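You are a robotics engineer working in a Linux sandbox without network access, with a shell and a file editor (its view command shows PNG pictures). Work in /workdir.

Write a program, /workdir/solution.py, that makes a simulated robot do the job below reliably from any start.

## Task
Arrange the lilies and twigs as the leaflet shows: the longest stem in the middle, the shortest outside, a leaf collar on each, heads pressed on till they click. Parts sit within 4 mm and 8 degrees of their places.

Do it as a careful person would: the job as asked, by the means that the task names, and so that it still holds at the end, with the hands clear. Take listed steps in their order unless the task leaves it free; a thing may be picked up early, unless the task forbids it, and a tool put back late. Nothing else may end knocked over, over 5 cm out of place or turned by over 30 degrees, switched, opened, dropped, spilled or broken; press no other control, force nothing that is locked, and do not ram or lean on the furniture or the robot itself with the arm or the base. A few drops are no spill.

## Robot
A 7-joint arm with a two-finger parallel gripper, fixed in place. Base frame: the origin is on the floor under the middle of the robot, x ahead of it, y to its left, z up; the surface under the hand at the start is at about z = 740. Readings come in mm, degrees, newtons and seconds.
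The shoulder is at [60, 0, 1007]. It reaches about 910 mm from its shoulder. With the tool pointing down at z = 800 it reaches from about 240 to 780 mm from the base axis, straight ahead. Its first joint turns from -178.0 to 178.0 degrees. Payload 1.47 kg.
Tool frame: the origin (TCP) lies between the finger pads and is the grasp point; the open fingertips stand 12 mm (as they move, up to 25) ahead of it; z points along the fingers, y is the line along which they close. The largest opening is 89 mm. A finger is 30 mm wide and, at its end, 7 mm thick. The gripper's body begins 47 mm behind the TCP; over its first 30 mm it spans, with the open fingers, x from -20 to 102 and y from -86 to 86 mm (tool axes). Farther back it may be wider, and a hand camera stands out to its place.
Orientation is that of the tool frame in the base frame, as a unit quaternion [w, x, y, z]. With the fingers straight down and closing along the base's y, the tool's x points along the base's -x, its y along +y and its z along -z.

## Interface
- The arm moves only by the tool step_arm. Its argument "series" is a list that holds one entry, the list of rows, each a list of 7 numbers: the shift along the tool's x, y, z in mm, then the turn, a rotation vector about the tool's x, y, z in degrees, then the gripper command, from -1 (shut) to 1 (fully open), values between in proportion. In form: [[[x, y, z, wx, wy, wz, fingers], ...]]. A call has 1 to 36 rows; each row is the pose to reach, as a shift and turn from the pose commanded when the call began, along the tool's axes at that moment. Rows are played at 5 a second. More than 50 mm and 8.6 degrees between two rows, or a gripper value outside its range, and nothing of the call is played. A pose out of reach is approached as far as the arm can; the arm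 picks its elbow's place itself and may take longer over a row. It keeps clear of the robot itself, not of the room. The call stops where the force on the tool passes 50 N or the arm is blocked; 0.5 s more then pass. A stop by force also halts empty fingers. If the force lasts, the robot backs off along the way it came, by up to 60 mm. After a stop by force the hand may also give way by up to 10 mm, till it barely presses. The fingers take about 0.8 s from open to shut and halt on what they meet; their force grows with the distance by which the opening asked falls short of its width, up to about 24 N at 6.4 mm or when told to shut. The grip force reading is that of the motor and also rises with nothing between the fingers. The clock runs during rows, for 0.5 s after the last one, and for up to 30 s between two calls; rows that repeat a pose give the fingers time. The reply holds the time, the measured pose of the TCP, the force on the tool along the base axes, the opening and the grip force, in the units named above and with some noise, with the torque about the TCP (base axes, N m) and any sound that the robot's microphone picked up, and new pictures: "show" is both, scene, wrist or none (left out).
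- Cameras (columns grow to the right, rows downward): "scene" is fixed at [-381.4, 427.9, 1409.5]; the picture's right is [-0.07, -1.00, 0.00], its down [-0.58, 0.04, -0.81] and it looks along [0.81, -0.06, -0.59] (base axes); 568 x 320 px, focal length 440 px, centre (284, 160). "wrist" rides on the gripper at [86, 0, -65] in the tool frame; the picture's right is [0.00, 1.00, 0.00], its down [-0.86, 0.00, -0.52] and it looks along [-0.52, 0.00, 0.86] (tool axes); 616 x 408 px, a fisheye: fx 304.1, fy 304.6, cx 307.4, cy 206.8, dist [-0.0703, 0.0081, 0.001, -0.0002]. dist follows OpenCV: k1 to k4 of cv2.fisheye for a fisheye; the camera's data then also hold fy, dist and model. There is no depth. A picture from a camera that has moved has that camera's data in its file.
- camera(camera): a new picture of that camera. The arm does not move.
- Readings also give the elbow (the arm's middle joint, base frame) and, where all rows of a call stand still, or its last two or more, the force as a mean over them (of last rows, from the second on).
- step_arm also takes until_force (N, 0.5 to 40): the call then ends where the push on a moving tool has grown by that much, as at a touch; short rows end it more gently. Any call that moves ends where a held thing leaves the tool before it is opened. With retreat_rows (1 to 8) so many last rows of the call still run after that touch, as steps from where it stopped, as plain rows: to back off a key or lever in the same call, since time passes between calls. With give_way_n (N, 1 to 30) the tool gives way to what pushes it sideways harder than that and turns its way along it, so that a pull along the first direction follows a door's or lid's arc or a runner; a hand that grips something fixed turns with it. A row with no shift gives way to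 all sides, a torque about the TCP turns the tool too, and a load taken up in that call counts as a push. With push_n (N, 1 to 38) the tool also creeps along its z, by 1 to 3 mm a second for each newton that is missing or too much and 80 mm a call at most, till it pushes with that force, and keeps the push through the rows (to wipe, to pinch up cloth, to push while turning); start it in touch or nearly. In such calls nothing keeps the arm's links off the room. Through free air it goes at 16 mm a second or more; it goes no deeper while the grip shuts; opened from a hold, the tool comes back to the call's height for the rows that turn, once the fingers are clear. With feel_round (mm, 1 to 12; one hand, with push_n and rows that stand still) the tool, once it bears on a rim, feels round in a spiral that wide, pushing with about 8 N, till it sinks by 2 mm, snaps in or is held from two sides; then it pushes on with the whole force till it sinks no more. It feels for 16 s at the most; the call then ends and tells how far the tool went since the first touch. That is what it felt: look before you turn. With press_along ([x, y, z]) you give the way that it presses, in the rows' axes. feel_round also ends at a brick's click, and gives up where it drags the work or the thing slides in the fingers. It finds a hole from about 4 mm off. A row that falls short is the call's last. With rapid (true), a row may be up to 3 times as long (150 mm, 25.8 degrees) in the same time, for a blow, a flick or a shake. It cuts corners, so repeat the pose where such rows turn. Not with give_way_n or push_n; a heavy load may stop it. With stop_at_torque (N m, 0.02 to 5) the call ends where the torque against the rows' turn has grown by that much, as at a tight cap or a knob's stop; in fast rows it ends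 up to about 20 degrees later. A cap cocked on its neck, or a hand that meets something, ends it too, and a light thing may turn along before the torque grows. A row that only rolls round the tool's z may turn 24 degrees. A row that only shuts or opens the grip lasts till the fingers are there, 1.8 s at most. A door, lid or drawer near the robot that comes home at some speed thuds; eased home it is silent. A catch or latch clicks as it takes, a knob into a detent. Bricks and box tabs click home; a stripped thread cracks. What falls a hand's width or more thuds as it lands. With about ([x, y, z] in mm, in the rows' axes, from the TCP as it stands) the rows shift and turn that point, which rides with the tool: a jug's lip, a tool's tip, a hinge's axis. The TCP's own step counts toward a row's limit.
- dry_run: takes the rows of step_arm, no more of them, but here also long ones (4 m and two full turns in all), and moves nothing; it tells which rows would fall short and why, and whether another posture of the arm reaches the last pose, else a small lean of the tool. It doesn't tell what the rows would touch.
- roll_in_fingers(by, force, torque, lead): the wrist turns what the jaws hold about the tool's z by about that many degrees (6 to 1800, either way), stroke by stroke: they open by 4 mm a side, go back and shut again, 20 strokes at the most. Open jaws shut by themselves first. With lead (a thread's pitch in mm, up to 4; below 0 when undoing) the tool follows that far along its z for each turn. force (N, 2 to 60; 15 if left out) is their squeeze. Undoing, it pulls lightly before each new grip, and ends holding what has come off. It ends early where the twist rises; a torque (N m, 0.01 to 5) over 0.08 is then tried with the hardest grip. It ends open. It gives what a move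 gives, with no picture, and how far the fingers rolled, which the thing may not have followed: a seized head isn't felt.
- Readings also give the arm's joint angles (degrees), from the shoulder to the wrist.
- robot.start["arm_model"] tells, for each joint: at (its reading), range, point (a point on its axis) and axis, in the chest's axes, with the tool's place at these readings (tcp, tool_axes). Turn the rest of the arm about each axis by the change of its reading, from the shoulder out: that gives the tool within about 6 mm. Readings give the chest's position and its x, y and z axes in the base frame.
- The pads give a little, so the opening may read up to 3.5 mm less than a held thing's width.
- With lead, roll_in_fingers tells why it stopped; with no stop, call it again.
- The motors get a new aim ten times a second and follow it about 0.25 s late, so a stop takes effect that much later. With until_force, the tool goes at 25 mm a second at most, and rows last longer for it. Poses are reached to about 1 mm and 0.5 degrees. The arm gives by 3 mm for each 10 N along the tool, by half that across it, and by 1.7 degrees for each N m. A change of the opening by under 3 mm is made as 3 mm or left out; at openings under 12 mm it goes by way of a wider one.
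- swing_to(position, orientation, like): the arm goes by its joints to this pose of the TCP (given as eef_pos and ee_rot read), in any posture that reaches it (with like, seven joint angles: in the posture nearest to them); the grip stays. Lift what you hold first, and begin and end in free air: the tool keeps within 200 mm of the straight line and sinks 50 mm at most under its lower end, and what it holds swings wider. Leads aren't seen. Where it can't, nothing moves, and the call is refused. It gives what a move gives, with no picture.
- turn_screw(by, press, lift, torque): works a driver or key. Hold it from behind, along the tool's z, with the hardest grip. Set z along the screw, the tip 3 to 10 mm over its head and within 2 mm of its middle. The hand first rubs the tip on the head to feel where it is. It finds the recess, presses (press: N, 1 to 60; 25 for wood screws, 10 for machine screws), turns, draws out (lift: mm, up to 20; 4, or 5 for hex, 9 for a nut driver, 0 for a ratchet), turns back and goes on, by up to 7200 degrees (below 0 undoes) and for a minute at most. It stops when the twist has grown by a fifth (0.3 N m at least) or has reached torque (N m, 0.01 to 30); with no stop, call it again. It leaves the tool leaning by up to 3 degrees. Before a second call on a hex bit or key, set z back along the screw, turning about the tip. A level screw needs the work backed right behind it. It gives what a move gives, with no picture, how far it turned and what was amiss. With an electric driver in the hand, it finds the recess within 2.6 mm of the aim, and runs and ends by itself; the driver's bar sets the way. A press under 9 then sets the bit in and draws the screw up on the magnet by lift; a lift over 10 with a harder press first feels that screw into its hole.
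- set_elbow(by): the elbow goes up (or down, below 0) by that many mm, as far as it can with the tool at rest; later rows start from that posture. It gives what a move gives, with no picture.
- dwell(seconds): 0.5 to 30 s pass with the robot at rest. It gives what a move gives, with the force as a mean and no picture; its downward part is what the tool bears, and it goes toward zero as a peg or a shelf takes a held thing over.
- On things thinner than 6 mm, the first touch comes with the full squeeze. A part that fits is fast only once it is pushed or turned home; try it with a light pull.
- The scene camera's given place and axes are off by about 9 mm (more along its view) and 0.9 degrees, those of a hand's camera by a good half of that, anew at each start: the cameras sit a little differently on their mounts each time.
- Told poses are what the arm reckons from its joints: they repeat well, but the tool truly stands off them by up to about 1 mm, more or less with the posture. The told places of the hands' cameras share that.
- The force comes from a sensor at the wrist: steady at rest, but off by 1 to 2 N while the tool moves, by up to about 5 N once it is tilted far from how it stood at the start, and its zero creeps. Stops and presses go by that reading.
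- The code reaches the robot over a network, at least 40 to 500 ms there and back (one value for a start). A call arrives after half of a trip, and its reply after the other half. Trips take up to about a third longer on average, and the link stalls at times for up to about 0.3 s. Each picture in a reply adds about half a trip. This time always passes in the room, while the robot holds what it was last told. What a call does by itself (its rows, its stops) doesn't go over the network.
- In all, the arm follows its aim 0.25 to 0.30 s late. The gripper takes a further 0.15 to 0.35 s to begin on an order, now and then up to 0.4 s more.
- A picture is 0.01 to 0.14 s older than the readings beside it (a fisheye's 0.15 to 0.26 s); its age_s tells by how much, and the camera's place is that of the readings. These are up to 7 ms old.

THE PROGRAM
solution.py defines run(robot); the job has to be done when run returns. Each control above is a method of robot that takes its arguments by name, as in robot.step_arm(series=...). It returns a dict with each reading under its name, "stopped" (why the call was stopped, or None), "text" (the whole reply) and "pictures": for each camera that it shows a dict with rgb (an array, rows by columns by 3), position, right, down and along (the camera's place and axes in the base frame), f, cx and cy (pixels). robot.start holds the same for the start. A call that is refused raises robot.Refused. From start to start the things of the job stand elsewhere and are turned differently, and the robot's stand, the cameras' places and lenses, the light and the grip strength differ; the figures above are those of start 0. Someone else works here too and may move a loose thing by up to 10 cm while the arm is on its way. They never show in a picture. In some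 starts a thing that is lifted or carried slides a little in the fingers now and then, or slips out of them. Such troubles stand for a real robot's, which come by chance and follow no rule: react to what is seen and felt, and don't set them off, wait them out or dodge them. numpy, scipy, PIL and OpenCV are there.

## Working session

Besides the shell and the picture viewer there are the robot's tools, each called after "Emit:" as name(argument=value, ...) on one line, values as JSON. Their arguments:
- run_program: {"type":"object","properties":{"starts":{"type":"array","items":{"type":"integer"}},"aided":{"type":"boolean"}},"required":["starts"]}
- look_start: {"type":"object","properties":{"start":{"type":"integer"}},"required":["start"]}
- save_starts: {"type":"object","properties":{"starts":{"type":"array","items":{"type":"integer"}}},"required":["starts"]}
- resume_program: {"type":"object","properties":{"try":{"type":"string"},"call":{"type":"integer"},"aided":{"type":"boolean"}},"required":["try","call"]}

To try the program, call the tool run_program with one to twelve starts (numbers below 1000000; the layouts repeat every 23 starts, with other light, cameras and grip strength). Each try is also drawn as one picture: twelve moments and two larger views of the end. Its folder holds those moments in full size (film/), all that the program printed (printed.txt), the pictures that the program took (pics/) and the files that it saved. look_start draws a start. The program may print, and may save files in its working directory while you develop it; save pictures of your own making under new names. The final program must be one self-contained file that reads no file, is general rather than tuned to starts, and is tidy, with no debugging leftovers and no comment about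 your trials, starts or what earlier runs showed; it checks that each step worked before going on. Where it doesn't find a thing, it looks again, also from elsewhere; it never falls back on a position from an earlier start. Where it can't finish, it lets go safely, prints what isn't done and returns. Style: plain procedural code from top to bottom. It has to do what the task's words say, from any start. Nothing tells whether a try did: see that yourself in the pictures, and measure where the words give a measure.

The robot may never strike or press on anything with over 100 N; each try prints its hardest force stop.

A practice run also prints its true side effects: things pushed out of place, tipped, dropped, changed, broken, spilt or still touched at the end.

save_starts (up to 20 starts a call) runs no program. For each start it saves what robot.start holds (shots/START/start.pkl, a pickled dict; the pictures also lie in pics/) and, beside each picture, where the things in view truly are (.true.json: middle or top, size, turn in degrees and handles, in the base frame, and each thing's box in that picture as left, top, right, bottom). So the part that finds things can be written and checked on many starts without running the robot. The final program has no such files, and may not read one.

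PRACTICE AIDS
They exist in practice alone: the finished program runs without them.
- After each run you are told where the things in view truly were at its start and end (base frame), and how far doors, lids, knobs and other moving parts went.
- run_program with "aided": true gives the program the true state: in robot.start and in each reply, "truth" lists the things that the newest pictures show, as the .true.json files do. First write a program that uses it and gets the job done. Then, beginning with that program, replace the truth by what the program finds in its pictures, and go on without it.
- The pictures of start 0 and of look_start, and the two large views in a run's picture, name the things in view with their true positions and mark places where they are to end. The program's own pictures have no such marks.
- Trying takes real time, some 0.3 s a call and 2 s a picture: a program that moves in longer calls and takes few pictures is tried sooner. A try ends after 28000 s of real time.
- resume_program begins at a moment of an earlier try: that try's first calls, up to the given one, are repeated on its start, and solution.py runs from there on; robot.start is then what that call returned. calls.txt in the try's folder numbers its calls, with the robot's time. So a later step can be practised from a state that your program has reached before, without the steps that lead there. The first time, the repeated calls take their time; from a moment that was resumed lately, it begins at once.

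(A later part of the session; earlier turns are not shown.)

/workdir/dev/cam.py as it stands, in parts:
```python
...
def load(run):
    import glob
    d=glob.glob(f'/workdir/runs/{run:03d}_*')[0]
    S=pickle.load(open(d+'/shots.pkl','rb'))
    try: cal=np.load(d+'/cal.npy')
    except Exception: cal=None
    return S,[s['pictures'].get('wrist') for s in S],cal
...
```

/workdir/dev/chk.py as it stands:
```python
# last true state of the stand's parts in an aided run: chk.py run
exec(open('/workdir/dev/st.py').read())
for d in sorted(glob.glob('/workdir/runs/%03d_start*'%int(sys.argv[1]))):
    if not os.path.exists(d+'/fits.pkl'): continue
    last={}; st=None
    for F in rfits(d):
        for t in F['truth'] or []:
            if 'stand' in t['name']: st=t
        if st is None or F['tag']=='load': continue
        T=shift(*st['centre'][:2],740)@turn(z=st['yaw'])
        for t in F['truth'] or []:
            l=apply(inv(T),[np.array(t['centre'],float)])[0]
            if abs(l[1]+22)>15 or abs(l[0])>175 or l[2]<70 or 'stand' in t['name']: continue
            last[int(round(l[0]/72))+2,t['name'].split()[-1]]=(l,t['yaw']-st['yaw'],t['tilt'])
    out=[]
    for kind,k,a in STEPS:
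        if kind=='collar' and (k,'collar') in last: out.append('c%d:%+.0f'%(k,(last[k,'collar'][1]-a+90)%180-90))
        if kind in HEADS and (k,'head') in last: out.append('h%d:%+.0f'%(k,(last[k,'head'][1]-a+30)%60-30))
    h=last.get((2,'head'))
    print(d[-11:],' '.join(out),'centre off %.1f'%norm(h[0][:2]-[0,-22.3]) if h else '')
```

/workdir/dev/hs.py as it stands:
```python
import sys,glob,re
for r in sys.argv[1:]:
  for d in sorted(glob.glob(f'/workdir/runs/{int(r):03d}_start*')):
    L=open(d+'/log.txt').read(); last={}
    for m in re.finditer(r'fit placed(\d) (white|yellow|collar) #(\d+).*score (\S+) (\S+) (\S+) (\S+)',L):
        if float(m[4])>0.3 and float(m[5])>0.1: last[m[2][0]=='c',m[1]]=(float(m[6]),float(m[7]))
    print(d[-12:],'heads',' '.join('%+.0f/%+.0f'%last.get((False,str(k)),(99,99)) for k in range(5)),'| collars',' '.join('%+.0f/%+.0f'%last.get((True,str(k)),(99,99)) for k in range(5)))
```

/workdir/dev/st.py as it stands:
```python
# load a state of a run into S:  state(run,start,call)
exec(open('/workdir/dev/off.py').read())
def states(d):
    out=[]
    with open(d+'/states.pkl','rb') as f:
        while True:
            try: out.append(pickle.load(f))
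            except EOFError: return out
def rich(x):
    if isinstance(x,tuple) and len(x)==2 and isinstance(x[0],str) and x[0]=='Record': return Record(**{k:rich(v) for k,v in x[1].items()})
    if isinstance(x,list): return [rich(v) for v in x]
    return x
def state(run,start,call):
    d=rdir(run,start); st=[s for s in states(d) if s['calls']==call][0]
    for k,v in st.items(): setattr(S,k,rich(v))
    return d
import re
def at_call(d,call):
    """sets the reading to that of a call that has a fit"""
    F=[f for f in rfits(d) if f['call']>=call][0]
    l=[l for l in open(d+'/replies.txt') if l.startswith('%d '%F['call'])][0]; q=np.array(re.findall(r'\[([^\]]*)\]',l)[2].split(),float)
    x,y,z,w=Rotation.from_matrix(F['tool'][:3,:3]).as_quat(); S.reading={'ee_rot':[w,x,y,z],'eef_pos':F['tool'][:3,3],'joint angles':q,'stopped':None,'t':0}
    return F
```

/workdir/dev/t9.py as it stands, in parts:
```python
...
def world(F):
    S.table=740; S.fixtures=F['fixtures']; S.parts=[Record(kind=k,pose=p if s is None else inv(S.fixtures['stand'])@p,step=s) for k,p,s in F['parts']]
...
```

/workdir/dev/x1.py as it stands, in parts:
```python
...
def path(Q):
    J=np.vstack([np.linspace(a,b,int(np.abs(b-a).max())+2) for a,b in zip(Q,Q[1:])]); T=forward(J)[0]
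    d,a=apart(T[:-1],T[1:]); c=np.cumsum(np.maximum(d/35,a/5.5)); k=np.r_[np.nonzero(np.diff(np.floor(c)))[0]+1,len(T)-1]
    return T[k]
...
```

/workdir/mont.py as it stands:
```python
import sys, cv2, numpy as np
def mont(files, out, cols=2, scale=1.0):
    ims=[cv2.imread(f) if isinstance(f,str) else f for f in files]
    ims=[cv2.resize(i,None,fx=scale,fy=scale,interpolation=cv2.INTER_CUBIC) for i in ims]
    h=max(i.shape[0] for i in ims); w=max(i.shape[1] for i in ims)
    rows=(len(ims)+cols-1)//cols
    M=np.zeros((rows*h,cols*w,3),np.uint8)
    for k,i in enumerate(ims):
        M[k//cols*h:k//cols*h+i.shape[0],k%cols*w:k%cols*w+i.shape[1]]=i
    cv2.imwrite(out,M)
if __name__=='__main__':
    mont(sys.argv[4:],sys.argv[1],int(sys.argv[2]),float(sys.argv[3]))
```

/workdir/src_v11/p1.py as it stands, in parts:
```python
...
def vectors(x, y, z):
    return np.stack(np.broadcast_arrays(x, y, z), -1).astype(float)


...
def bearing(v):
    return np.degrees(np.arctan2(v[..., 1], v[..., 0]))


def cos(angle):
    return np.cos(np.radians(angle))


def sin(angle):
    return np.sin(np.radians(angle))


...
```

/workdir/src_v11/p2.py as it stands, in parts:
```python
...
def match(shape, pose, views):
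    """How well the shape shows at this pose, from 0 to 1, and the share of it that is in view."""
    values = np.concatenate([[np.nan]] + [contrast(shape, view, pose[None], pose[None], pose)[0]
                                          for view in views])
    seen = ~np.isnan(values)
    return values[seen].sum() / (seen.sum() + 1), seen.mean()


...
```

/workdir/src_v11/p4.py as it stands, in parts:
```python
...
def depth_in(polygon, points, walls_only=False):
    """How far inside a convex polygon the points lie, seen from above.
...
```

```bash
cd /workdir && cat src/p6.py
```

```text
# ---------------------------------------------------------------- choosing grasps and places

def hold(pivot, heading, tilt, x, z, width, opening, cost, contacts, roll=0, direct=False):
    """Variants of one way to grip a part, each given by where the hand stands on the part.

    The pivot, a frame in the part, lies at x and z in the tool. Of each group of contacts (given
    across and along the pivot's z), one has to lie between the pads. A direct grasp is fit for
    putting the part in its place; the others serve to lay it down better."""
    heading, tilt, x, roll, cost, direct = np.broadcast_arrays(heading, tilt, x, roll, cost, direct)
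    return Record(pivot=pivot, heading=heading, tilt=tilt, x=x, z=z, roll=roll, width=width,
                  opening=opening, cost=cost.astype(float), direct=direct,
                  contacts=[np.insert(np.array(group, float), 1, 0, axis=1) for group in contacts])


def lying_rod_holds(part):
    """Across the rod from above; fit for putting it in place where the hand stays off the stand."""
    length = 2 * SHAPES[part.kind].middle
    tilt, swerve = combinations([-120, -100, -90, -80, -62, 62, 80, 90, 100, 120],
                                [0, -14, 14, -28, 28])
    heading = bearing(part.pose[2, :3]) + 180 * (tilt > 0) + swerve
    cost = abs(swerve) + 30 * (tilt < 0) + 60 * (abs(abs(tilt) - 90) > 15)
    if part.kind == "twig":
        spots = [(49, 6), (30, 6), (8, 6), (100, 10), (150, 10), (200, 8)]
    else:
        spots = [(height, 6) for height in length - np.array([2, 18, 34, 77, 92, 120, 145])
                 if height > 0]
    return [hold(shift(z=height), heading, tilt, 0, 17, width, 12 + width,
                 cost + 0.3 * abs(height - 50) + 20 * (width - 6), [[(0, -10), (0, 0), (0, 10)]],
                 direct=height > 45 and width == 6)
            for height, width in spots]


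def rod_holds(part):
    """Along a standing rod, between the buds if it is a twig; best not with the camera in line."""
    if part.pose[2, 2] < 0.7:
        return lying_rod_holds(part)
    tilt, side = combinations([0, 12, 24, 35, 45, 66, 78, -12, -24, -35], [90, -90])
    if part.kind != "twig":
        tilt, side = combinations([0, 12, 24, 40, 66, -15, -30], np.arange(0, 360, 15))
    x = np.sign(tilt) * np.minimum(0, 15 - 32 * sin(abs(tilt)))
    cost = 0.8 * abs(tilt) + 70 * ramp(abs(tilt - 45), 30, 12)
    if part.kind != "twig":
        return [hold(shift(z=STEM_LENGTH[part.kind] - 28), side, tilt, x, 24.4, 6, 24, cost,
                     [[(0, 14)]], direct=True)]
    return [hold(shift(z=182 - 17 * pair), 131.25 - 137.5 * pair + side, tilt, x, 24.4, 6.7, 30,
                 cost + 10 * pair, [[(0, 14)]], direct=True) for pair in range(3)]


def collar_holds():
    """Across the tube, a leaf's edges, both leaves' tips, the tube's foot, the tube's two ends,
    and a leaf's faces."""
    edges = [(-17, 8), (17, 8), (-21, 11), (21, 11)]
    holds = []
    for rolls, offsets in (([0], [0, -4, 4, -8, 8, -11, 11]), ([-14, 14], [0, -4, 4])):
        heading, tilt, roll, x = combinations([0, 180], np.arange(-60, 61, 15), rolls, offsets)
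        holds.append(hold(shift(z=12), heading, tilt, x, 13, 14, 25,
                          0.7 * abs(tilt) + 3 * abs(roll) + 0.8 * abs(x),
                          [[(0, -2), (0, 1)], [(0, -9), (0, -5), *edges]], roll, direct=True))
    heading, tilt, x = combinations([0, 180], np.arange(-60, 61, 15), [-17, 17, -24, 24])
    holds.append(hold(shift(z=12), heading, tilt, x, 13, 14.4, 25, 70 + 0.7 * abs(tilt),
                      [edges[2:]]))
    heading, tilt, x = combinations([90, -90], np.arange(-180, 180, 15), [0, -6, 6, -10, 10])
    holds.append(hold(shift(z=28.3), heading, tilt, x, 3, 83.5, FULL_GAP, 50 + 0.5 * abs(x),
                      [[(0, 0)]]))
    heading, tilt, x = combinations([90, -90], np.arange(75, 286, 15), [-11, -6, 0, 6, 11])
    holds += [hold(shift(z=4), heading, tilt, x, z, 14, 21, 90, [[(0, -2)]]) for z in (17, 21)]
    heading, tilt, x = combinations([0, 180], np.arange(-30, 31, 15), [0, -3, 3])
    holds += [hold(shift(z=8.7) @ turn(x=side), heading, tilt, x, 17, 17.5, 28, 70, [[(0, 3)]])
              for side in (90, -90)]
    heading, tilt, x = combinations([0, 180], np.arange(-45, 46, 15), [-14, -11, -8, 8, 11, 14])
    return holds + [hold(turn(z=leaf) @ shift(32, 0, 28) @ turn(x=side), heading, tilt, x, 18, 4.5,
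                         16, 80 + 0.3 * abs(tilt), [[(-3, 3), (3, 3)]])
                    for leaf in (0, 180) for side in (90, -90)]


def head_holds():
    """Across two opposite petal tips, two pairs of them or any two, by the cup, and by the tube."""
    petals, slants = np.arange(0, 360, 60), np.arange(-135, 150, 15)
    heading, tilt = combinations(petals, [-25, -35, -45, -55, -65, -75, -90, -105, -120,
                                          -12, 0, 20, 40, 60, 75, 90, 105, 120])
    top, direct = shift(z=HEAD_HEIGHT), (tilt > -80) & (tilt < -20)
    cost = 0.5 * abs(tilt + 45) + 20 * direct * ramp(tilt, -60, -75)
    tips = hold(top, heading + 30, tilt, 0, 12, 56, 68, cost, [[(0, 0)]], direct=direct)
    pairs = hold(top, heading, tilt, 0, 6, 49.6, 62, cost + 10, [[(-12, 0)], [(12, 0)]],
                 direct=direct)
    heading, tilt, swerve = combinations(petals, slants, [0, -15, 15])
    rim = hold(top, heading + swerve, tilt, 0, 6, 49.6, 62, 40 + abs(swerve),
               [[(-13.7, 0), (13.7, 0)]])
    heading, tilt, x = combinations(np.arange(0, 360, 15), slants, [0, -6, 6])
    cup = hold(shift(z=30), heading, tilt, x, 12, 33, 48, 45, [[(0, 7)]])
    heading, tilt, x = combinations(np.arange(0, 360, 15), np.arange(-165, 181, 30), [-9, 9])
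    return [tips, pairs, rim, cup, hold(shift(z=9), heading, tilt, x, 17, 13.6, 25, 90, [[(0, 2)]])]


def pad_cover(points, gap):
    """How far inside the pads' outline the best of these points (m, n, 3) of the tool lies."""
    depth = fingertip(gap) - points[..., 2]
    return np.minimum(15 - abs(points[..., 0]), np.minimum(depth, 37 - depth)).max(1)


def crowding(distance):
    """The cost of coming this near to something; infinite where it would be touched."""
    return np.where(distance > 0.3, 60 / (1 + np.maximum(distance, 0)), np.inf)


def sweep_distance(poses, gap, balls):
    """For each series of poses (m, k, 4, 4), the hand's least distance from the spheres;
    below zero where it would meet a solid."""
    flat = poses.reshape(-1, 4, 4)
    distance = np.where(hand_distance(flat, gap) > 0.3, ball_distance(flat, gap, balls), -1)
    return distance.reshape(len(poses), -1).min(1)


def free_grasps(part, way, direct):
    """The variants of a hold that grip the part well where it lies and touch nothing else."""
    own, others, pivot = SHAPES[part.kind].balls, obstacles(part), way.pivot
    square = pivot @ hand_axes(way.heading, way.tilt) @ shift(-way.x, 0, -way.z)
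    tools = part.pose @ pivot @ turn(x=way.roll) @ inv(pivot) @ square
    tips = apply(tools, np.vstack([vectors(*combinations(
        [-15, 0, 15], [-gap / 2 - 6.5, -gap / 2, gap / 2, gap / 2 + 6.5], [fingertip(gap)]))
        for gap in (way.width, way.opening)]))
    lift = np.maximum(0, 0.9 + (support_height(tips, 2) - tips[..., 2]).max(1))
    upward = tools[:, 2, :3] * [1, 0, 1]
    tools = tools @ pose_of(upward * (lift / (norm(upward, axis=1) ** 2 + 1e-6))[:, None])
    gripped = inv(pivot @ turn(x=-way.roll) @ inv(pivot) @ inv(part.pose) @ tools)
    pivots = pivot @ turn(z=way.heading)
    cover = np.min([pad_cover(apply(gripped @ pivots, group), way.width)
                    for group in way.contacts], 0)
    live = np.nonzero((cover > (1.2 if part.kind in RODS else 2.5)) & (tools[:, 2, 2] < -0.3)
                      & (way.direct | (not direct)) & (reach_left(tools) > 0))[0]
    live = live[ball_distance(inv(gripped[live]), max(way.width + 1, 6), own) > -1.5]
    if not len(live):
        return []
    way_in = tools[live, None] @ shift(z=-np.array([0, 8, 18, 30, 45, 70]))
    way_up = shift(z=np.array([0, 15, 35, 60])) @ tools[live, None]
    room = np.minimum.reduce([
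        sweep_distance(way_in, way.opening, np.vstack([others, moved_balls(part.pose, own, -1)])),
        sweep_distance(way_up, way.width, others),
        sweep_distance(tools[live, None], (way.width + way.opening) / 2, others)])
    cost = way.cost[live] + 60 / cover[live] + setback_cost(way_in[:, -1]) + crowding(room)
    return [Record(tool=tools[k], cost=total, width=way.width, opening=way.opening, pivot=pivots[k],
                   in_hand=gripped[k],
                   style=(pivot[2, 3], way.width, way.tilt[k], way.x[k], round(lift[k] / 4)))
            for k, total in zip(live, cost) if np.isfinite(total)]


def feasible_grasps(part, direct, previous=None):
    """The grasps by which the arm can take the part as it lies.

    Kinds of grasp that were tried on it cost more, and so does a change from the previous plan."""
    grasps = []
    for way in (rod_holds(part) if part.kind in RODS else head_holds() if part.kind in HEADS
                else collar_holds()):
        found = free_grasps(part, way, direct) if way.direct.any() or not direct else []
        for grasp in found:
            grasp.cost += 40 * part.tried.count(grasp.style)
            if previous:
                grasp.cost += min(30, sum(apart(previous.tool, grasp.tool)))
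        grasps += sorted(found, key=lambda grasp: grasp.cost)[:70]
    if not grasps:
        return []
    tools = np.array([grasp.tool for grasp in grasps])
    stops = np.stack([tools @ shift(z=-70), tools, shift(z=55) @ tools], 1)
    for grasp, joints, effort in zip(grasps, *best_postures(stops)):
        grasp.joints, grasp.cost = joints, grasp.cost + effort
    return [grasp for grasp in grasps if np.isfinite(grasp.cost)]


def stem_in(socket):
    return next((part for part in S.parts if part.step is not None and part.kind in RODS
                 and STEPS[part.step][1] == socket), None)


def nominal_pose(step):
    """Where the part of this step belongs, on its stem as that stands or in its socket."""
    kind, socket, direction = STEPS[step]
    stand = S.fixtures["stand"]
    if kind in RODS:
        return stand @ SOCKETS[socket]
    stem = stem_in(socket)
    top = place_of(stem) @ shift(z=STEM_LENGTH[stem.kind])
    along = (inv(top) @ stand @ turn(z=direction))[:3, 0]
    return top @ turn(z=bearing(along)) @ shift(z=-COLLAR_DROP if kind == "collar" else -HEAD_DEPTH)


def places_for(step):
    """The poses at which the part of this step may be let go.

    way is the direction from which it comes in, and entry how far along that it first engages.
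    A collar that cannot go on in its direction goes on in another, to be turned afterwards."""
    kind = STEPS[step][0]
    if kind in RODS:
        spin, short = combinations(np.arange(0, 360, 15), [0, 13])
        entry, cost = SOCKET_DEPTH - short, 3.0 * short
    elif kind == "collar":
        spin, short = combinations(np.arange(0, 360, 22.5), [0, 10, 22, 36])
        twist = abs((spin + 90) % 180 - 90)
        entry, cost = COLLAR_DROP - short, 2.0 * short + 110 * (twist > 0) + 0.7 * twist
    else:
        spin, short = combinations(np.arange(0, 360, 15), [0])
        entry, cost = HEAD_DEPTH - short, 70.0 * (spin % 60 > 0)
    poses = nominal_pose(step) @ shift(z=short) @ turn(z=spin)
    return Record(poses=poses, way=poses[0, :3, 2], entry=entry, cost=cost, direct=True)


def rack_places():
    """The poses of a rod in the rack's holes that are known to be free, with entry and cost."""
    holes = S.fixtures["rack"] @ S.holes
    feet = np.array([place_of(part)[:3, 3] for part in S.parts])
    holes = holes[norm(holes[:, None, :3, 3] - feet, axis=-1).min(1) > 15]
    hole, spin, short = combinations(np.arange(len(holes)), np.arange(0, 360, 30), [0, 14])
    cost = 2.0 * short + 150 * (S.load.failures if S.load else 0)
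    return holes[hole] @ shift(z=short) @ turn(z=spin), RACK_DEPTH - short, cost


def rods_in_place():
    """All the rods as they will stand."""
    return [Record(kind=kind, pose=SOCKETS[socket], step=step)
            for step, (kind, socket, _) in enumerate(STEPS) if kind in RODS]


def free_spots(part):
    """The three roomiest spots within easy reach and their costs; tall things need more room."""
    grid = level_grid((400, 0), 700, 20, 0).reshape(-1, 3)
    grid[:, 2], reach = support_height(grid), norm(grid[:, :2], axis=1)
    grid = grid[(reach > 330) & (reach < 700) & (depth_in(S.outline, grid) > 70)
                & ~over_fixture("leaflet", grid, 90) & ~over_fixture("stand", grid)]
    balls = np.vstack([obstacles(part)] + [
        moved_balls(place_of(rod), SHAPES[rod.kind].balls[::4]) for rod in rods_in_place()])
    need = SHAPES[part.kind].middle + 45 + 0.6 * np.maximum(balls[:, 2] - grid[:, 2:], 0)
    room = (norm(balls[:, :2] - grid[:, None, :2], axis=-1) / need).min(1)
    cost = (130 * (1.2 - np.minimum(room, 1.2)) + 0.03 * norm(grid - middle_of(part), axis=1)
            + 0.25 * np.maximum(0, abs(norm(grid[:, :2], axis=1) - 530) - 70))
    spots = []
    while len(spots) < 3 and len(grid):
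        spots.append((grid[cost.argmin()], cost.min()))
        grid, cost = [values[norm(grid - spots[-1][0], axis=1) > 120] for values in (grid, cost)]
    return spots


def easy_rests(part):
    """Ways of resting in which a part is easy to take, or else lies as it did, and their costs.

    They are given on a spot at the origin, with x pointing away from the robot."""
    if part.kind in RODS:
        yaw, spin = combinations([0, 90, 180, 270], np.arange(0, 360, 15))
        return (shift(z=8) @ turn(z=yaw) @ turn(y=90) @ turn(z=spin)
                @ shift(z=-SHAPES[part.kind].middle)), np.full(len(yaw), 150)
    if part.kind == "collar":
        yaw, lean, spin = combinations([0, -45, 45, 90], [0, -10, 10, -88, 88], [0, 180])
        rests = turn(z=yaw) @ shift(z=3 + 7.2 * abs(sin(lean))) @ turn(x=lean) @ turn(z=spin)
    else:
        yaw, lean, spin = combinations([0, -50, 50, -100, 100], [0], np.arange(30, 390, 60))
        rests = turn(z=180 + yaw) @ shift(-30, 0, 15) @ turn(y=73.5) @ turn(z=spin)
    as_it_lay = turn(z=-bearing(middle_of(part))) @ pose_of(np.zeros(3), part.pose[:3, :3])
    balls = moved_balls(as_it_lay, SHAPES[part.kind].balls)
    as_it_lay = shift(z=4 + (balls[:, 3] - balls[:, 2]).max()) @ as_it_lay
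    return (np.vstack([rests, turn(z=[0, -60, 60]) @ as_it_lay]),
            np.r_[0.2 * abs(yaw) + 2.5 * abs(lean), 420, 420, 420])


def spare_places(part):
    """The poses at which a part may be laid down for later, if need be from a little height."""
    rests, effort = easy_rests(part)
    choices = [(shift(z=drop) @ pose_of(spot) @ turn(z=bearing(spot)) @ rests, 0 * effort,
                cost + effort + 25 * drop)
               for spot, cost in free_spots(part) for drop in (0, 6, 15)]
    if part.kind in RODS:
        choices.append(rack_places())
    poses, entry, cost = map(np.concatenate, zip(*choices))
    return Record(poses=poses, way=UP, entry=entry, cost=cost, direct=False)


def plan_put(part, grasp, in_hand, places):
    """The best of the places for a part that is held like this, or None."""
    tools, balls = places.poses @ inv(in_hand), obstacles(part)
    load, steps = Record(kind=part.kind, in_hand=in_hand), np.array([8, 18, 30, 45, 60])
    spare = reach_left(pose_of(np.outer(places.entry + 45, places.way)) @ tools)
    heights = (np.outer(places.entry, [0, 0.25, 0.5, 0.75, 1, 1, 1])
               + np.outer(np.clip(25 + spare, 20, 45), [0, 0, 0, 0, 0, 0.45, 1]))
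    way_in = pose_of(heights[..., None] * places.way) @ tools[:, None]
    distance, angle = apart(tool_pose(), tools)
    costs = places.cost + 0.1 * angle * (distance < 150) + setback_cost(way_in[:, -1])
    live = np.nonzero((tools[:, 2, 2] < 0.25) & (reach_left(way_in[:, -1]) > 0))[0]
    if len(live):
        live = live[hand_distance(tools[live], grasp.opening) > 0.3]
    live, best = live[np.argsort(costs[live])], None
    for batch in np.split(live, np.arange(12, len(live), 12))[:8]:
        if not len(batch) or best and best.cost < costs[batch[0]] + 12:
            break
        ways_out = (tools[batch, None] @ shift(z=-steps),
                    pose_of(np.outer(steps, places.way)) @ tools[batch, None])
        back, up = [np.minimum(sweep_distance(way, grasp.opening, balls),
                               np.maximum(0.5, reach_left(way[:, -1]))) for way in ways_out]
        cost = costs[batch] + crowding(np.minimum.reduce([
            sweep_distance(way_in[batch], grasp.width, balls),
            sweep_distance(tools[batch, None], grasp.opening, balls),
            load_distance(way_in[batch, -1], load, balls) + 2, np.maximum(back, up)]))
        free = np.nonzero(np.isfinite(cost))[0]
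        if not len(free):
            continue
        joints, effort = best_postures(way_in[batch[free]][:, [-1, 0]])
        total = cost[free] + effort
        k = free[total.argmin()]
        if total.min() < (best.cost if best else np.inf):
            best = Record(pose=places.poses[batch[k]], way=places.way, entry=places.entry[batch[k]],
                          hover=way_in[batch[k], -1], joints=joints[total.argmin()],
                          cost=total.min(), exact=places.cost[batch[k]] == 0,
                          along_tool=back[k] >= min(up[k], 4))
    return best


def plan_grasp(part, places, previous=None):
    """The grasp that is best for both taking the part and putting it at one of the places."""
    puts, best = {}, None
    for grasp in sorted(feasible_grasps(part, places.direct, previous), key=lambda g: g.cost):
        cheapest_put = min((put.cost for put in puts.values() if put), default=0)
        if best and grasp.cost + 0.5 * cheapest_put > best.total or len(puts) > 25:
            break
        if grasp.style not in puts:
            puts[grasp.style] = plan_put(part, grasp, grasp.in_hand, places)
        grasp.put = puts[grasp.style]
        grasp.total = grasp.cost + grasp.put.cost if grasp.put else np.inf
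        if grasp.total < (best.total if best else np.inf):
            best = grasp
    log('plan', part.kind, middle_of(part), 'n', len(puts), best and (np.array(best.style), '%.0f+%.0f' % (best.cost, best.put.cost), best.joints))  #D
    return best


def plan_nudge(collar, angle):
    """How the shut fingers can turn a collar on its stem by this angle, by pushing a leaf along.

    Gives the tool's poses along the push, which keeps its axes, and a posture; or None."""
    pose, own, sense = place_of(collar), SHAPES["collar"].balls, np.sign(angle)
    on_leaf = norm(own[:, :2], axis=1) > 15
    before, after = (moved_balls(pose @ turn(z=spin), own[on_leaf]) for spin in (0, angle))
    others = np.vstack([obstacles(collar), moved_balls(pose, own[~on_leaf], 1.5)])
    leaf, radius, heading, tilt, roll = combinations([0, 180], [30, 38, 44], np.arange(0, 360, 30),
                                                     [5, 20, 35, 50], np.arange(0, 360, 45))
    axes = hand_axes(heading, tilt) @ turn(z=roll) @ shift(z=-fingertip(0))

    def tools(k, angles, error=0):
        tips = pose @ turn(z=leaf[k, None] + angles) @ shift(radius[k, None] + error, 0, 17 + error)
        return pose_of(tips[..., :3, 3]) @ axes[k, None]

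    def lag(k, spin, leaves, room, error=0):
        """By how many degrees the fingertips are behind a leaf when they are this near to it."""
        lags = np.arange(80, 0, -2.0)
        poses = tools(k, spin - sense * lags, error)
        distance = ball_distance(poses.reshape(-1, 4, 4), 0, leaves).reshape(len(k), -1) - room
        first = np.maximum((distance < 0).argmax(1), 1)
        a, b = np.take_along_axis(distance, first[:, None] + [-1, 0], 1).T
        return np.where((a >= 0) & (b < 0), lags[first] + 2 * b / (b - a - 1e-9), np.nan)

    every = np.arange(len(leaf))
    rough = tools(every, np.array([0, angle]) - sense * 25)
    live = every[(reach_left(rough[:, 0] @ shift(z=-50)) > 0) & (reach_left(rough[:, 1]) > 0)]
    if len(live):
        room = sweep_distance(rough[live], 0, others)
        live = live[np.argsort(crowding(room) + 0.3 * tilt[live])[:min(120, (room > 0.3).sum())]]
    if not len(live):
        return None
    first, last = -sense * lag(live, 0, before, 5), angle - sense * lag(live, angle, after, 0)
    doubt = abs(angle - sense * lag(live, angle, after, 0, 3) - last)
    live, first, last, doubt = [a[np.isfinite(first + doubt)] for a in (live, first, last, doubt)]
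    if not len(live):
        return None
    push = tools(live, np.linspace(first, last, 6, axis=1))
    off = tools(live, last[:, None] - sense * 8)
    back = shift(z=-np.array([0, 8, 18, 30, 50]))
    onward = unit(push[:, -1, :3, 3] - push[:, -2, :3, 3])
    cost = (6 * doubt + 60 * abs((push[:, 0, :3, 2] * onward).sum(1)) + 0.3 * abs(tilt[live])
            + 0.5 * abs(angle - last) + setback_cost(push[:, 0] @ back[-1])
            + crowding(np.minimum.reduce([
                sweep_distance(push, 0, others),
                sweep_distance(push[:, :1] @ back, 0, np.vstack([others, before])),
                sweep_distance(off @ back, 0, np.vstack([others, after]))])))
    chosen = np.argsort(cost)[:min(24, np.isfinite(cost).sum())]
    if not len(chosen):
        return None
    stops = np.stack([push[chosen, 0] @ back[-1], push[chosen, 0], push[chosen, -1]], 1)
    joints, effort = best_postures(stops)
    best = np.argmin(effort + cost[chosen])
    k = chosen[best]
    log('nudge plan %.1f' % angle, len(chosen), leaf[live[k]], radius[live[k]], heading[live[k]], tilt[live[k]], roll[live[k]], 'lag %.1f doubt %.1f cost %.0f+%.0f' % (angle - last[k], doubt[k], cost[k], effort[best]))  #D
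    return Record(angle=angle, push=push[k], off=off[k, 0], hover=stops[best, 0],
                  joints=joints[best]) if np.isfinite(effort[best]) else None
```

```bash
cd /workdir && ls runs/036_start182/pics | grep -E "^(68|69|70)" | grep png | head -20; ls runs/036_start182/pics | tail -4; cat dev/sf.py | head -30
```

```text
680_wrist.png
683_wrist.png
692_wrist.png
693_wrist.png
695_wrist.png
696_wrist.png
709_wrist.png
995_wrist.json
995_wrist.png
999_wrist.json
999_wrist.png
# sf.py run start call:tag ... -> v/sf.png
exec(open('/workdir/dev/off.py').read())
d=rdir(int(sys.argv[1]),sys.argv[2]); FS=rfits(d); ims=[]
for a in sys.argv[3:]:
    c,tag,*rest=a.split(':'); F=[f for f in FS if f['call']==int(c) and f['tag'].startswith(tag)][0]
    V=rviews(d,F,tag=='load'); size=float(rest[0]) if rest else 60
    kind=F['kind']
    for v in V[-int(rest[1]) if len(rest)>1 else -3:]:
        if kind=='socket': ims.append(draw(v,[('stand',F['fixtures']['stand'])],point_of(F['after'],z=27),size,400))
        else: ims.append(draw(v,[(kind,F['after'])],None,size,400))
while len(ims)%3 and len(ims)>3: ims.append(ims[0]*0)
cv2.imwrite('/workdir/v/sf.png',np.vstack([np.hstack(ims[i:i+3]) for i in range(0,len(ims),3)]))
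```

```bash
cd /workdir && ls runs/036_start182/pics | grep wrist.png | sort -n | sed -n 234,242p; python - <<'EOF'
import cv2,numpy as np,glob,os
fs=sorted(glob.glob('/workdir/runs/036_start182/pics/*_wrist.png'),key=lambda f:int(os.path.basename(f).split('_')[0]))
ims=[cv2.imread(f) for f in fs[236:240]]
cv2.imwrite('/workdir/v/a.png',np.vstack([np.hstack(ims[:2]),np.hstack(ims[2:])]))
EOF
```

```text
741_wrist.png
742_wrist.png
748_wrist.png
749_wrist.png
752_wrist.png
760_wrist.png
763_wrist.png
764_wrist.png
766_wrist.png
```

View /workdir/v/a.png

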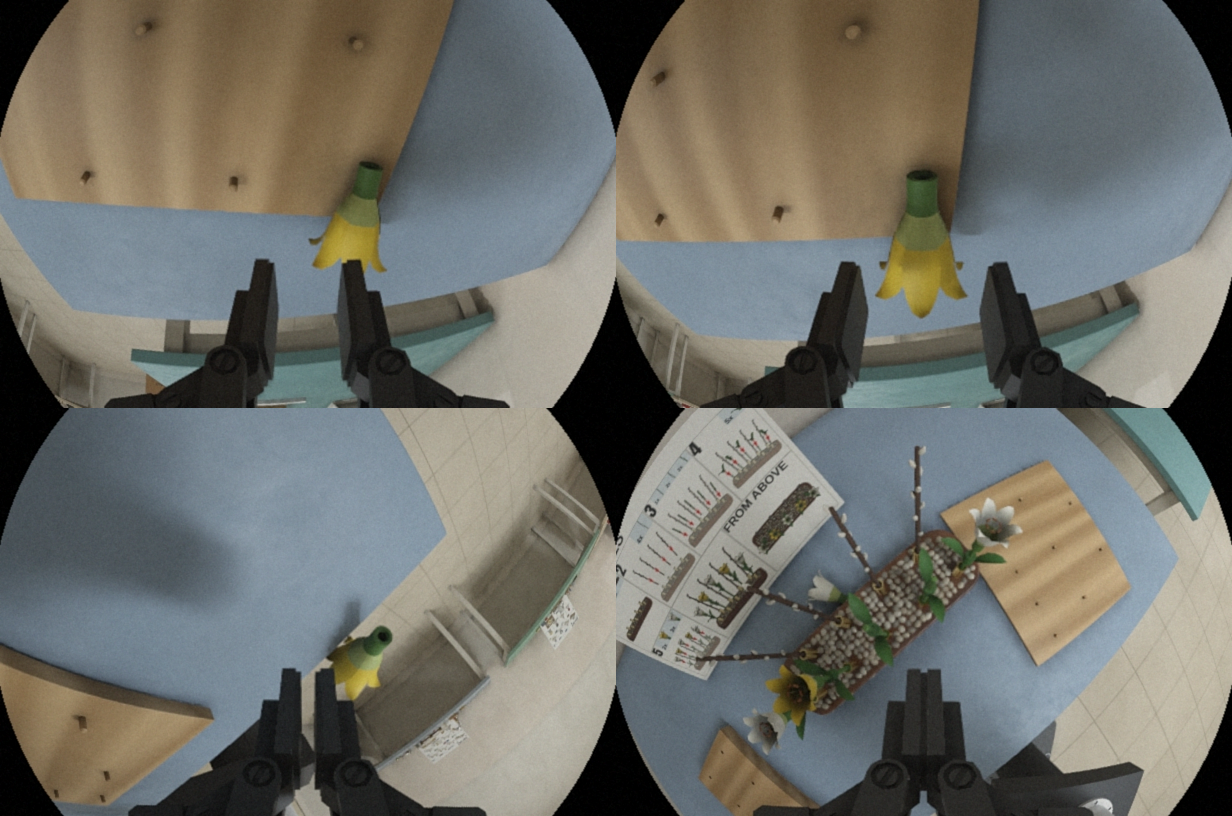

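```bash
cd /workdir && for f in $(grep -l "slipped out" runs/0[23]*/log.txt); do echo "== $f"; awk '/^plan /{p=$0} /^gap/{g=$0; pl=p} /left the tool/{c=$2} /slipped out/{print substr(pl,1,100); print "   ",substr(g,1,20),"| call",c,"|",$0; n=1; next} n&&/found/{print "      ",substr($0,1,80); n=0}' $f; done 2>/dev/null | cut -c1-150 | head -120
```

```text
== runs/021_start25/log.txt
plan yellow [742.3 267.  756.5] n 31 (array([ 61.5, -90. ,   0. ,   0. ]), 56, '49+25', array([  13.
    gap 56.1 56 [-0.6 -0 | call 52 | TROUBLE the yellow head slipped out of the fingers
         found yellow False [732.7 294.9 758. ] 0.73 [-0.8  0.6  0.2]
== runs/023_start26/log.txt
plan short [ 73.  513.6 796. ] n 70 (array([72.,  6.,  0.,  0.,  0.]), '10+4', array([ 88.6,  12.8, 
    gap 6.0 6 [ 0.4 -0.  | call 240 | TROUBLE the short stem slipped out of the fingers
         found long True [236.  557.9 811. ] 0.37 [-0.  0.  1.]
== runs/025_start41/log.txt
plan collar [593.7 318.5 753.7] n 47 (array([28.3, 83.5, 75. ,  6. ,  2. ]), '94+32', array([ 28.6, 
    gap 83.5 83.5 [-0.4  | call 933 | TROUBLE the leaf collar slipped out of the fingers 
== runs/026_start71/log.txt
plan yellow [ 750.9 -161.2  753.9] n 6 (array([ 61.5,  56. , -45. ,   0. ,   0. ]), '25+9', array([ 
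    gap 56.0 56 [-0.1 -0 | call 555 | TROUBLE the yellow head slipped out of the fingers 
         found yellow False [738.1 280.5 758. ] 0.75 [0.2 1.  0.2]
== runs/028_start46/log.txt
plan white [402.1 131.3 753.2] n 43 (array([61.5, 49.6, 45. ,  0. ,  3. ]), '60+34', array([  2.6,  
    gap 47.9 49.6 [ 0.   | call 44 | TROUBLE the white head slipped out of the fingers 
         found white False [-25.4 652.1 758. ] 0.68 [-0.9 -0.1  0.3]
plan white [797.2 232.8 755.5] n 12 (array([  61.5,   56. , -105. ,    0. ,    0. ]), '65+30', array
    gap 56.1 56 [-1.   0 | call 564 | TROUBLE the white head slipped out of the fingers 
         found white False [ -7.8 574.6 758. ] 0.70 [-1.   0.1  0.3]
== runs/028_start50/log.txt
plan collar [ 318.1 -440.1  764. ] n 94 (array([12., 14., 15.,  0.,  1.]), '44+49', array([-66.5,  1
    gap 14.4 14 [-0.  -0 | call 404 | TROUBLE the leaf collar slipped out of the fingers 
         found collar True [542.4 -10.6 748. ] 0.64 [ 0.1 -0.5  0.8]
plan collar [418.8 458.2 750.9] n 51 (array([ 12.,  14., -15.,  -8.,   2.]), '42+31', array([47.5, 4
    gap 14.4 14 [ 0.4 -0 | call 901 | TROUBLE the leaf collar slipped out of the fingers 
         found collar True [330.3 203.2 748. ] 0.78 [0.  0.4 0.9]
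== runs/029_start54/log.txt
plan twig [463.8 150.1 764.1] n 1 (array([49.,  6., 80.,  0.,  0.]), '20+18', array([  12.4,    6.3,
    gap 5.6 6 [ 0.5 -0.1 | call 847 | TROUBLE the twig slipped out of the fingers 
== runs/029_start55/log.txt
plan collar [ 615.6 -158.1  752.7] n 11 (array([12., 14., 15.,  8.,  1.]), '40+49', array([ -23.7,  
    gap 14.4 14 [ 0.5 -0 | call 535 | TROUBLE the leaf collar slipped out of the fingers 
         found collar True [ 608.1 -197.6  748. ] 0.46 [-0.5 -0.2  0.8]
== runs/029_start57/log.txt
plan yellow [ 329.3 -518.1  761.5] n 1 (array([ 61.5,  56. , -45. ,   0. ,   0. ]), '29+12', array([
    gap 56.1 56 [ 0.3 -0 | call 464 | TROUBLE the yellow head slipped out of the fingers 
         found yellow False [ 502.2 -467.6  770. ] 0.76 [ 0.  0. -1.]
== runs/031_start73/log.txt
plan twig [442.3 115.3 881. ] n 1 (array([182. ,   6.7, -12. ,  -0. ,   0. ]), '21+2', array([ 18.7,
    gap 6.9 6.7 [ 0.1  0 | call 309 | TROUBLE the twig slipped out of the fingers 
         found twig True [417.7 198.7 811. ] 0.26 [-0. -0.  1.]
== runs/034_start136/log.txt
plan twig [ 57.7 696.7 850.8] n 1 (array([165. ,   6.7, -24. ,  -0. ,   0. ]), '50+6', array([  96.4
    gap 6.7 6.7 [-0.  -0 | call 141 | TROUBLE the twig slipped out of the fingers 
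         found twig True [ 89.9 753.7 811. ] 0.37 [-0. -0.  1.]
plan twig [ 81.8 639.3 782.7] n 1 (array([49.,  6., 80.,  0.,  1.]), '57+33', array([  57. ,   52.7,
    gap 6.1 6 [-1.  -0.2 | call 940 | TROUBLE the twig slipped out of the fingers 
         found twig True [ 64.5 577.  811. ] 0.61 [-0.1  0.   1. ]
plan twig [ 99.6 762.2 850.8] n 1 (array([148. ,   6.7, -35. ,   3.4,   0. ]), '86+7', array([106.5,
    gap 7.2 6.7 [-0.6 -0 | call 1281 | TROUBLE the twig slipped out of the fingers 
         found twig False [321. 713. 745.] 0.64 [ 0.5 -0.9  0. ]
== runs/035_start136/log.txt
plan twig [320.8 554.7 747.3] n 7 (array([49.,  6., 80.,  0.,  2.]), '63+50', array([ 61.3,  52.1,  
    gap 6.1 6 [-0.5 -0.  | call 253 | TROUBLE the twig slipped out of the fingers 
         found twig False [366.5 523.9 745. ] 0.62 [ 0.7 -0.7  0. ]
== runs/036_start182/log.txt
plan yellow [734.5 166.8 764.5] n 1 (array([ 30.,  33., -90.,   0.,   1.]), '68+19', array([  18.3, 
    gap 35.7 33 [ 0.1  0 | call 696 | TROUBLE the yellow head slipped out of the fingers 
```

```bash
cd /workdir && for a in "021_start25 52" "026_start71 555" "028_start46 44" "028_start46 564" "029_start57 464" "028_start50 404" "028_start50 901" "029_start55 535"; do set -- $a; echo "== $a"; awk -v c=$2 '$1>=c-2 && $1<=c' runs/$1/replies.txt 2>/dev/null | cut -c1-140; done; grep -h "^gap" runs/03[3-6]*/log.txt | awk '{print $3}' | sort | uniq -c
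```

```text
== 021_start25 52
50 161.6 [769.7, 265.9, 776.8] [0.6, 0.2, -0.2] 56.1 27.9 [  -4.   78.   62.   53.  -75.   64. -132.] None []
51 164.8 [769.4, 266.2, 832.2] [0.5, -0.1, -0.6] 56.1 27.6 [  -4.   74.   66.   53.  -74.   70. -133.] None []
52 168.0 [769.7, 265.9, 954.1] [0.3, 0.4, -0.6] 0.0 0.0 [   4.   67.   66.   36.  -68.   82. -142.] stopped in row 5: the held thing left th
== 026_start71 555
553 1399.9 [711.0, -114.3, 959.5] [-0.7, 0.3, 1.7] 56.0 28.3 [ 13.  24. -21.  98. -20.  38.  61.] None []
554 1404.1 [725.2, 143.2, 1001.9] [-0.4, 0.8, 1.7] 56.0 28.0 [ 25.  34.  -3.  71. -34.  68. -12.] None []
555 1406.5 [679.1, 263.5, 1031.4] [-0.4, 0.7, 2.2] 29.6 2.3 [ 34.  40.   4.  58. -41.  84. -53.] stopped in row 9: the held thing left the t
== 028_start46 44
42 144.3 [-27.7, 568.5, 843.3] [0.1, 0.0, -0.1] 47.9 28.0 [ 59.  24.  43. 126.  57.   4. 142.] None []
43 145.9 [6.9, 564.5, 825.1] [0.0, -0.1, -0.3] 47.9 27.8 [ 54.  26.  44. 127.  58.   5. 136.] None []
44 147.7 [-12.4, 566.1, 833.5] [-0.3, -0.3, -0.3] 35.7 1.3 [ 65.  22.  34. 127.  50.   6. 148.] stopped in row 1: the held thing left the to
== 028_start46 564
562 1428.6 [457.2, 558.4, 873.8] [-0.6, 0.5, -0.1] 56.1 28.0 [ 42.  58.  30.  50. -30.  81. -72.] None []
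563 1433.0 [0.3, 557.2, 867.2] [-0.3, 0.5, -0.4] 56.1 27.7 [ 84.  58.  25.  48. -15. 108.  13.] None []
564 1434.0 [-0.8, 557.6, 827.1] [0.0, 0.2, 0.2] 32.3 1.5 [ 83.  60.  25.  52. -15. 102.  14.] stopped in row 2: the held thing left the tool
== 029_start57 464
462 1267.5 [292.2, -504.4, 826.9] [-0.5, 0.4, 0.6] 56.1 26.4 [ -66.   20.   -6.  124.   82.   33. -124.] None []
463 1271.0 [292.0, -503.7, 918.3] [-0.7, 0.1, 0.6] 56.1 25.6 [ -64.    8.   -9.  125.   66.   36. -106.] None []
464 1274.1 [452.2, -337.6, 989.9] [-0.6, 0.0, 0.2] 7.5 2.3 [-51.  -3.  -2. 127.  55.  48. -21.] stopped in row 12: the held thing left the t
== 028_start50 404
402 1153.4 [314.9, -440.6, 780.3] [0.1, -0.5, -0.3] 14.4 26.4 [ -35.   27.  -30.  119.   42.   42. -111.] None []
403 1156.4 [315.4, -440.4, 835.0] [0.2, -0.3, -0.6] 14.4 25.7 [ -33.   20.  -34.  119.   34.   48. -104.] None []
404 1164.1 [555.4, 5.4, 1030.9] [0.2, -0.2, -0.1] 0.0 21.0 [  -4.    4.   -5.  104.   21.   76. -117.] stopped in row 18: the held thing lef
== 028_start50 901
899 2408.2 [358.3, 35.5, 976.7] [0.3, -0.8, -0.4] 14.4 26.0 [  7. -28.  -2. 140.   3.  75.  14.] None []
900 2410.7 [354.1, 15.8, 967.4] [-0.2, -0.7, -0.5] 14.4 25.9 [  6. -28.  -4. 142.   1.  74.  12.] None []
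901 2413.4 [355.3, 15.2, 953.4] [0.0, -0.7, 0.6] 0.0 21.5 [  6. -27.  -4. 144.   1.  71.  11.] stopped in row 9: the held thing left the too
== 029_start55 535
533 1185.3 [617.5, -168.7, 768.3] [-0.1, -0.4, 0.3] 24.9 0.1 [ -30.   42.   11.   90.    7.   56. -128.] None []
534 1187.1 [617.5, -168.7, 768.4] [-0.2, -0.5, 0.4] 14.4 27.7 [ -30.   42.   11.   90.    7.   56. -128.] None []
535 1189.8 [618.1, -169.6, 817.0] [-0.1, -0.5, 0.3] 0.0 22.8 [ -30.   38.   12.   89.    7.   62. -127.] stopped in row 11: the held thing l
      2 10
      1 13.6
     86 14
      2 33
      1 4.5
     22 49.6
     98 56
     98 6
    105 6.7
      1 8
     10 83.5
```

```bash
cd /workdir && python dev/chk.py 36; python dev/hs.py 36; for s in 161 162 164 169 174; do echo $s; grep -n -e TROUBLE -e "^tries" runs/036_start$s/log.txt | cut -c1-160; done
```

```text
36_start161  
36_start162  
36_start164  
36_start169  
36_start174  
36_start182  
036_start161 heads -1/+1 -0/+1 +2/-0 -1/+0 +1/+1 | collars +1/+1 -1/-0 +0/-0 -1/+0 +1/+2
036_start162 heads +1/+2 +0/+2 +3/+3 -0/-1 +2/+1 | collars +0/-6 -0/+0 +1/-3 +0/+2 +1/+1
036_start164 heads +4/-2 +2/+3 +4/+0 +1/+1 +2/+3 | collars +3/-0 +3/+0 +2/-1 +2/+1 +2/-2
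036_start169 heads -1/+2 -1/+1 +3/-0 -2/-0 +3/+2 | collars +1/+0 +1/-0 +1/-1 +0/+1 +1/+1
036_start174 heads +2/-1 -0/+2 +1/+2 -0/+2 +0/+3 | collars +0/+1 -0/-0 -0/-0 -1/+2 -1/+2
036_start182 heads +3/-8 -1/+0 +99/+99 +99/+99 +2/+2 | collars +2/-1 +2/-5 +1/+0 +1/-3 +1/-1
161
401:tries [2, 1, 1, 1, 1, 1, 1, 1, 1, 1, 1, 1, 1, 1, 1, 1, 1, 1, 2, 1]
162
411:tries [2, 1, 1, 1, 1, 1, 1, 1, 1, 1, 1, 1, 1, 2, 1, 1, 1, 1, 1, 1]
164
24:TROUBLE the stand has been moved 
422:tries [2, 1, 1, 1, 1, 1, 1, 1, 1, 1, 1, 2, 1, 1, 1, 2, 1, 2, 2, 1]
169
342:TROUBLE the white head cannot be taken as it lies 
447:tries [1, 1, 1, 1, 1, 1, 1, 1, 1, 1, 3, 1, 1, 2, 1, 3, 1, 1, 2, 1]
174
389:tries [2, 1, 1, 1, 1, 1, 1, 1, 1, 1, 1, 1, 1, 1, 1, 1, 1, 2, 1, 1]
```

```bash
cd /workdir && grep -n "def depth_in" -A22 src/p*.py | cut -c1-130; cat > dev/t39.py <<'EOF'
exec(open('/workdir/dev/off.py').read())
import re,glob
for d in sorted(glob.glob('/workdir/runs/03[56]_start*')):
    fx,parts,outline,*_=pickle.load(open(d+'/world.pkl','rb'))
    rows=[]
    for l in open(d+'/replies.txt'):
        m=re.match(r'(\d+) ([\d.]+) \[(.*?)\] \[(.*?)\] ([-\d.]+) ([-\d.]+)',l)
        rows.append([float(m[2]),*map(float,m[3].split(',')),float(m[5]),float(m[6])])
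    r=np.array(rows); held=(r[:,5]>15)&(r[:,4]>3); held=held[1:]&held[:-1]
    D=[];W=[];L=[]
    for k in np.nonzero(held)[0]:
        a,b=r[k,1:4],r[k+1,1:4]
        ang=np.linspace(bearing(a),bearing(b),8); rad=np.linspace(norm(a[:2]),norm(b[:2]),8)
        p=vectors(rad*cos(ang),rad*sin(ang),800)
        D+=list(depth_in(outline,p)); W+=[(r[k+1,0]-r[k,0])/8]*8; L+=[norm(a-b)/8]*8
    D,W,L=map(np.array,(D,W,L))
    print(d[-12:],int(d.split('start')[1])%23,'time %.0f'%W.sum(),['%.3f'%(W[D<x].sum()/W.sum()) for x in (0,50,100,150)],'way',['%.3f'%(L[D<x].sum()/L.sum()) for x in (0,50,100,150)])
EOF
python dev/t39.py
```

```text
src/p4.py:25:def depth_in(polygon, points, walls_only=False):
src/p4.py-26-    """How far inside a convex polygon the points lie, seen from above.
src/p4.py-27-
src/p4.py-28-    Only edges that the robot stands well inside of can have a wall along them."""
src/p4.py-29-    inward = unit((np.roll(polygon, -1, 0) - polygon)[:, ::-1] * [-1, 1])
src/p4.py-30-    base = -(inward * polygon).sum(1)
src/p4.py-31-    chosen = base > (300 if walls_only else -np.inf)
src/p4.py-32-    return (points[..., :2] @ inward[chosen].T + base[chosen]).min(-1, initial=1000)
src/p4.py-33-
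src/p4.py-34-
src/p4.py-35-def hull_of(points):
src/p4.py-36-    hull = cv2.convexHull(np.ascontiguousarray(points[:, :2], np.float32))
src/p4.py-37-    return cv2.approxPolyDP(hull, 8, True)[:, 0].astype(float)
src/p4.py-38-
src/p4.py-39-
src/p4.py-40-def find_table(views):
src/p4.py-41-    """The outline of the table top."""
src/p4.py-42-    grid = level_grid((400, 0), 1200, 10, S.table)
src/p4.py-43-    top = (seen_colour(views, grid, TABLE) > 0.7) & (norm(grid[..., :2], axis=-1) > 170)
src/p4.py-44-    top = cv2.morphologyEx(top.astype(np.uint8), cv2.MORPH_OPEN, np.ones((3, 3)))
src/p4.py-45-    count, labels = cv2.connectedComponents(cv2.dilate(top, np.ones((11, 11))))
src/p4.py-46-    if count < 2:
src/p4.py-47-        raise Trouble("the table was not seen")
035_start136 21 time 1574 ['0.007', '0.019', '0.064', '0.126'] way ['0.008', '0.021', '0.077', '0.156']
035_start140 2 time 760 ['0.000', '0.046', '0.135', '0.201'] way ['0.000', '0.038', '0.122', '0.232']
035_start148 10 time 641 ['0.003', '0.126', '0.168', '0.349'] way ['0.003', '0.092', '0.147', '0.317']
035_start153 15 time 583 ['0.025', '0.163', '0.324', '0.402'] way ['0.046', '0.135', '0.266', '0.365']
035_start154 16 time 689 ['0.011', '0.019', '0.073', '0.111'] way ['0.015', '0.023', '0.089', '0.144']
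035_start155 17 time 668 ['0.000', '0.005', '0.064', '0.097'] way ['0.000', '0.005', '0.064', '0.118']
036_start161 0 time 659 ['0.000', '0.017', '0.090', '0.183'] way ['0.000', '0.018', '0.106', '0.218']
036_start162 1 time 660 ['0.008', '0.021', '0.090', '0.117'] way ['0.008', '0.020', '0.109', '0.164']
036_start164 3 time 673 ['0.002', '0.026', '0.108', '0.160'] way ['0.005', '0.025', '0.119', '0.189']
036_start169 8 time 754 ['0.000', '0.059', '0.194', '0.399'] way ['0.000', '0.051', '0.152', '0.359']
036_start174 13 time 732 ['0.000', '0.014', '0.183', '0.314'] way ['0.000', '0.014', '0.152', '0.292']
036_start182 21 time 663 ['0.000', '0.053', '0.134', '0.224'] way ['0.000', '0.049', '0.147', '0.265']
```

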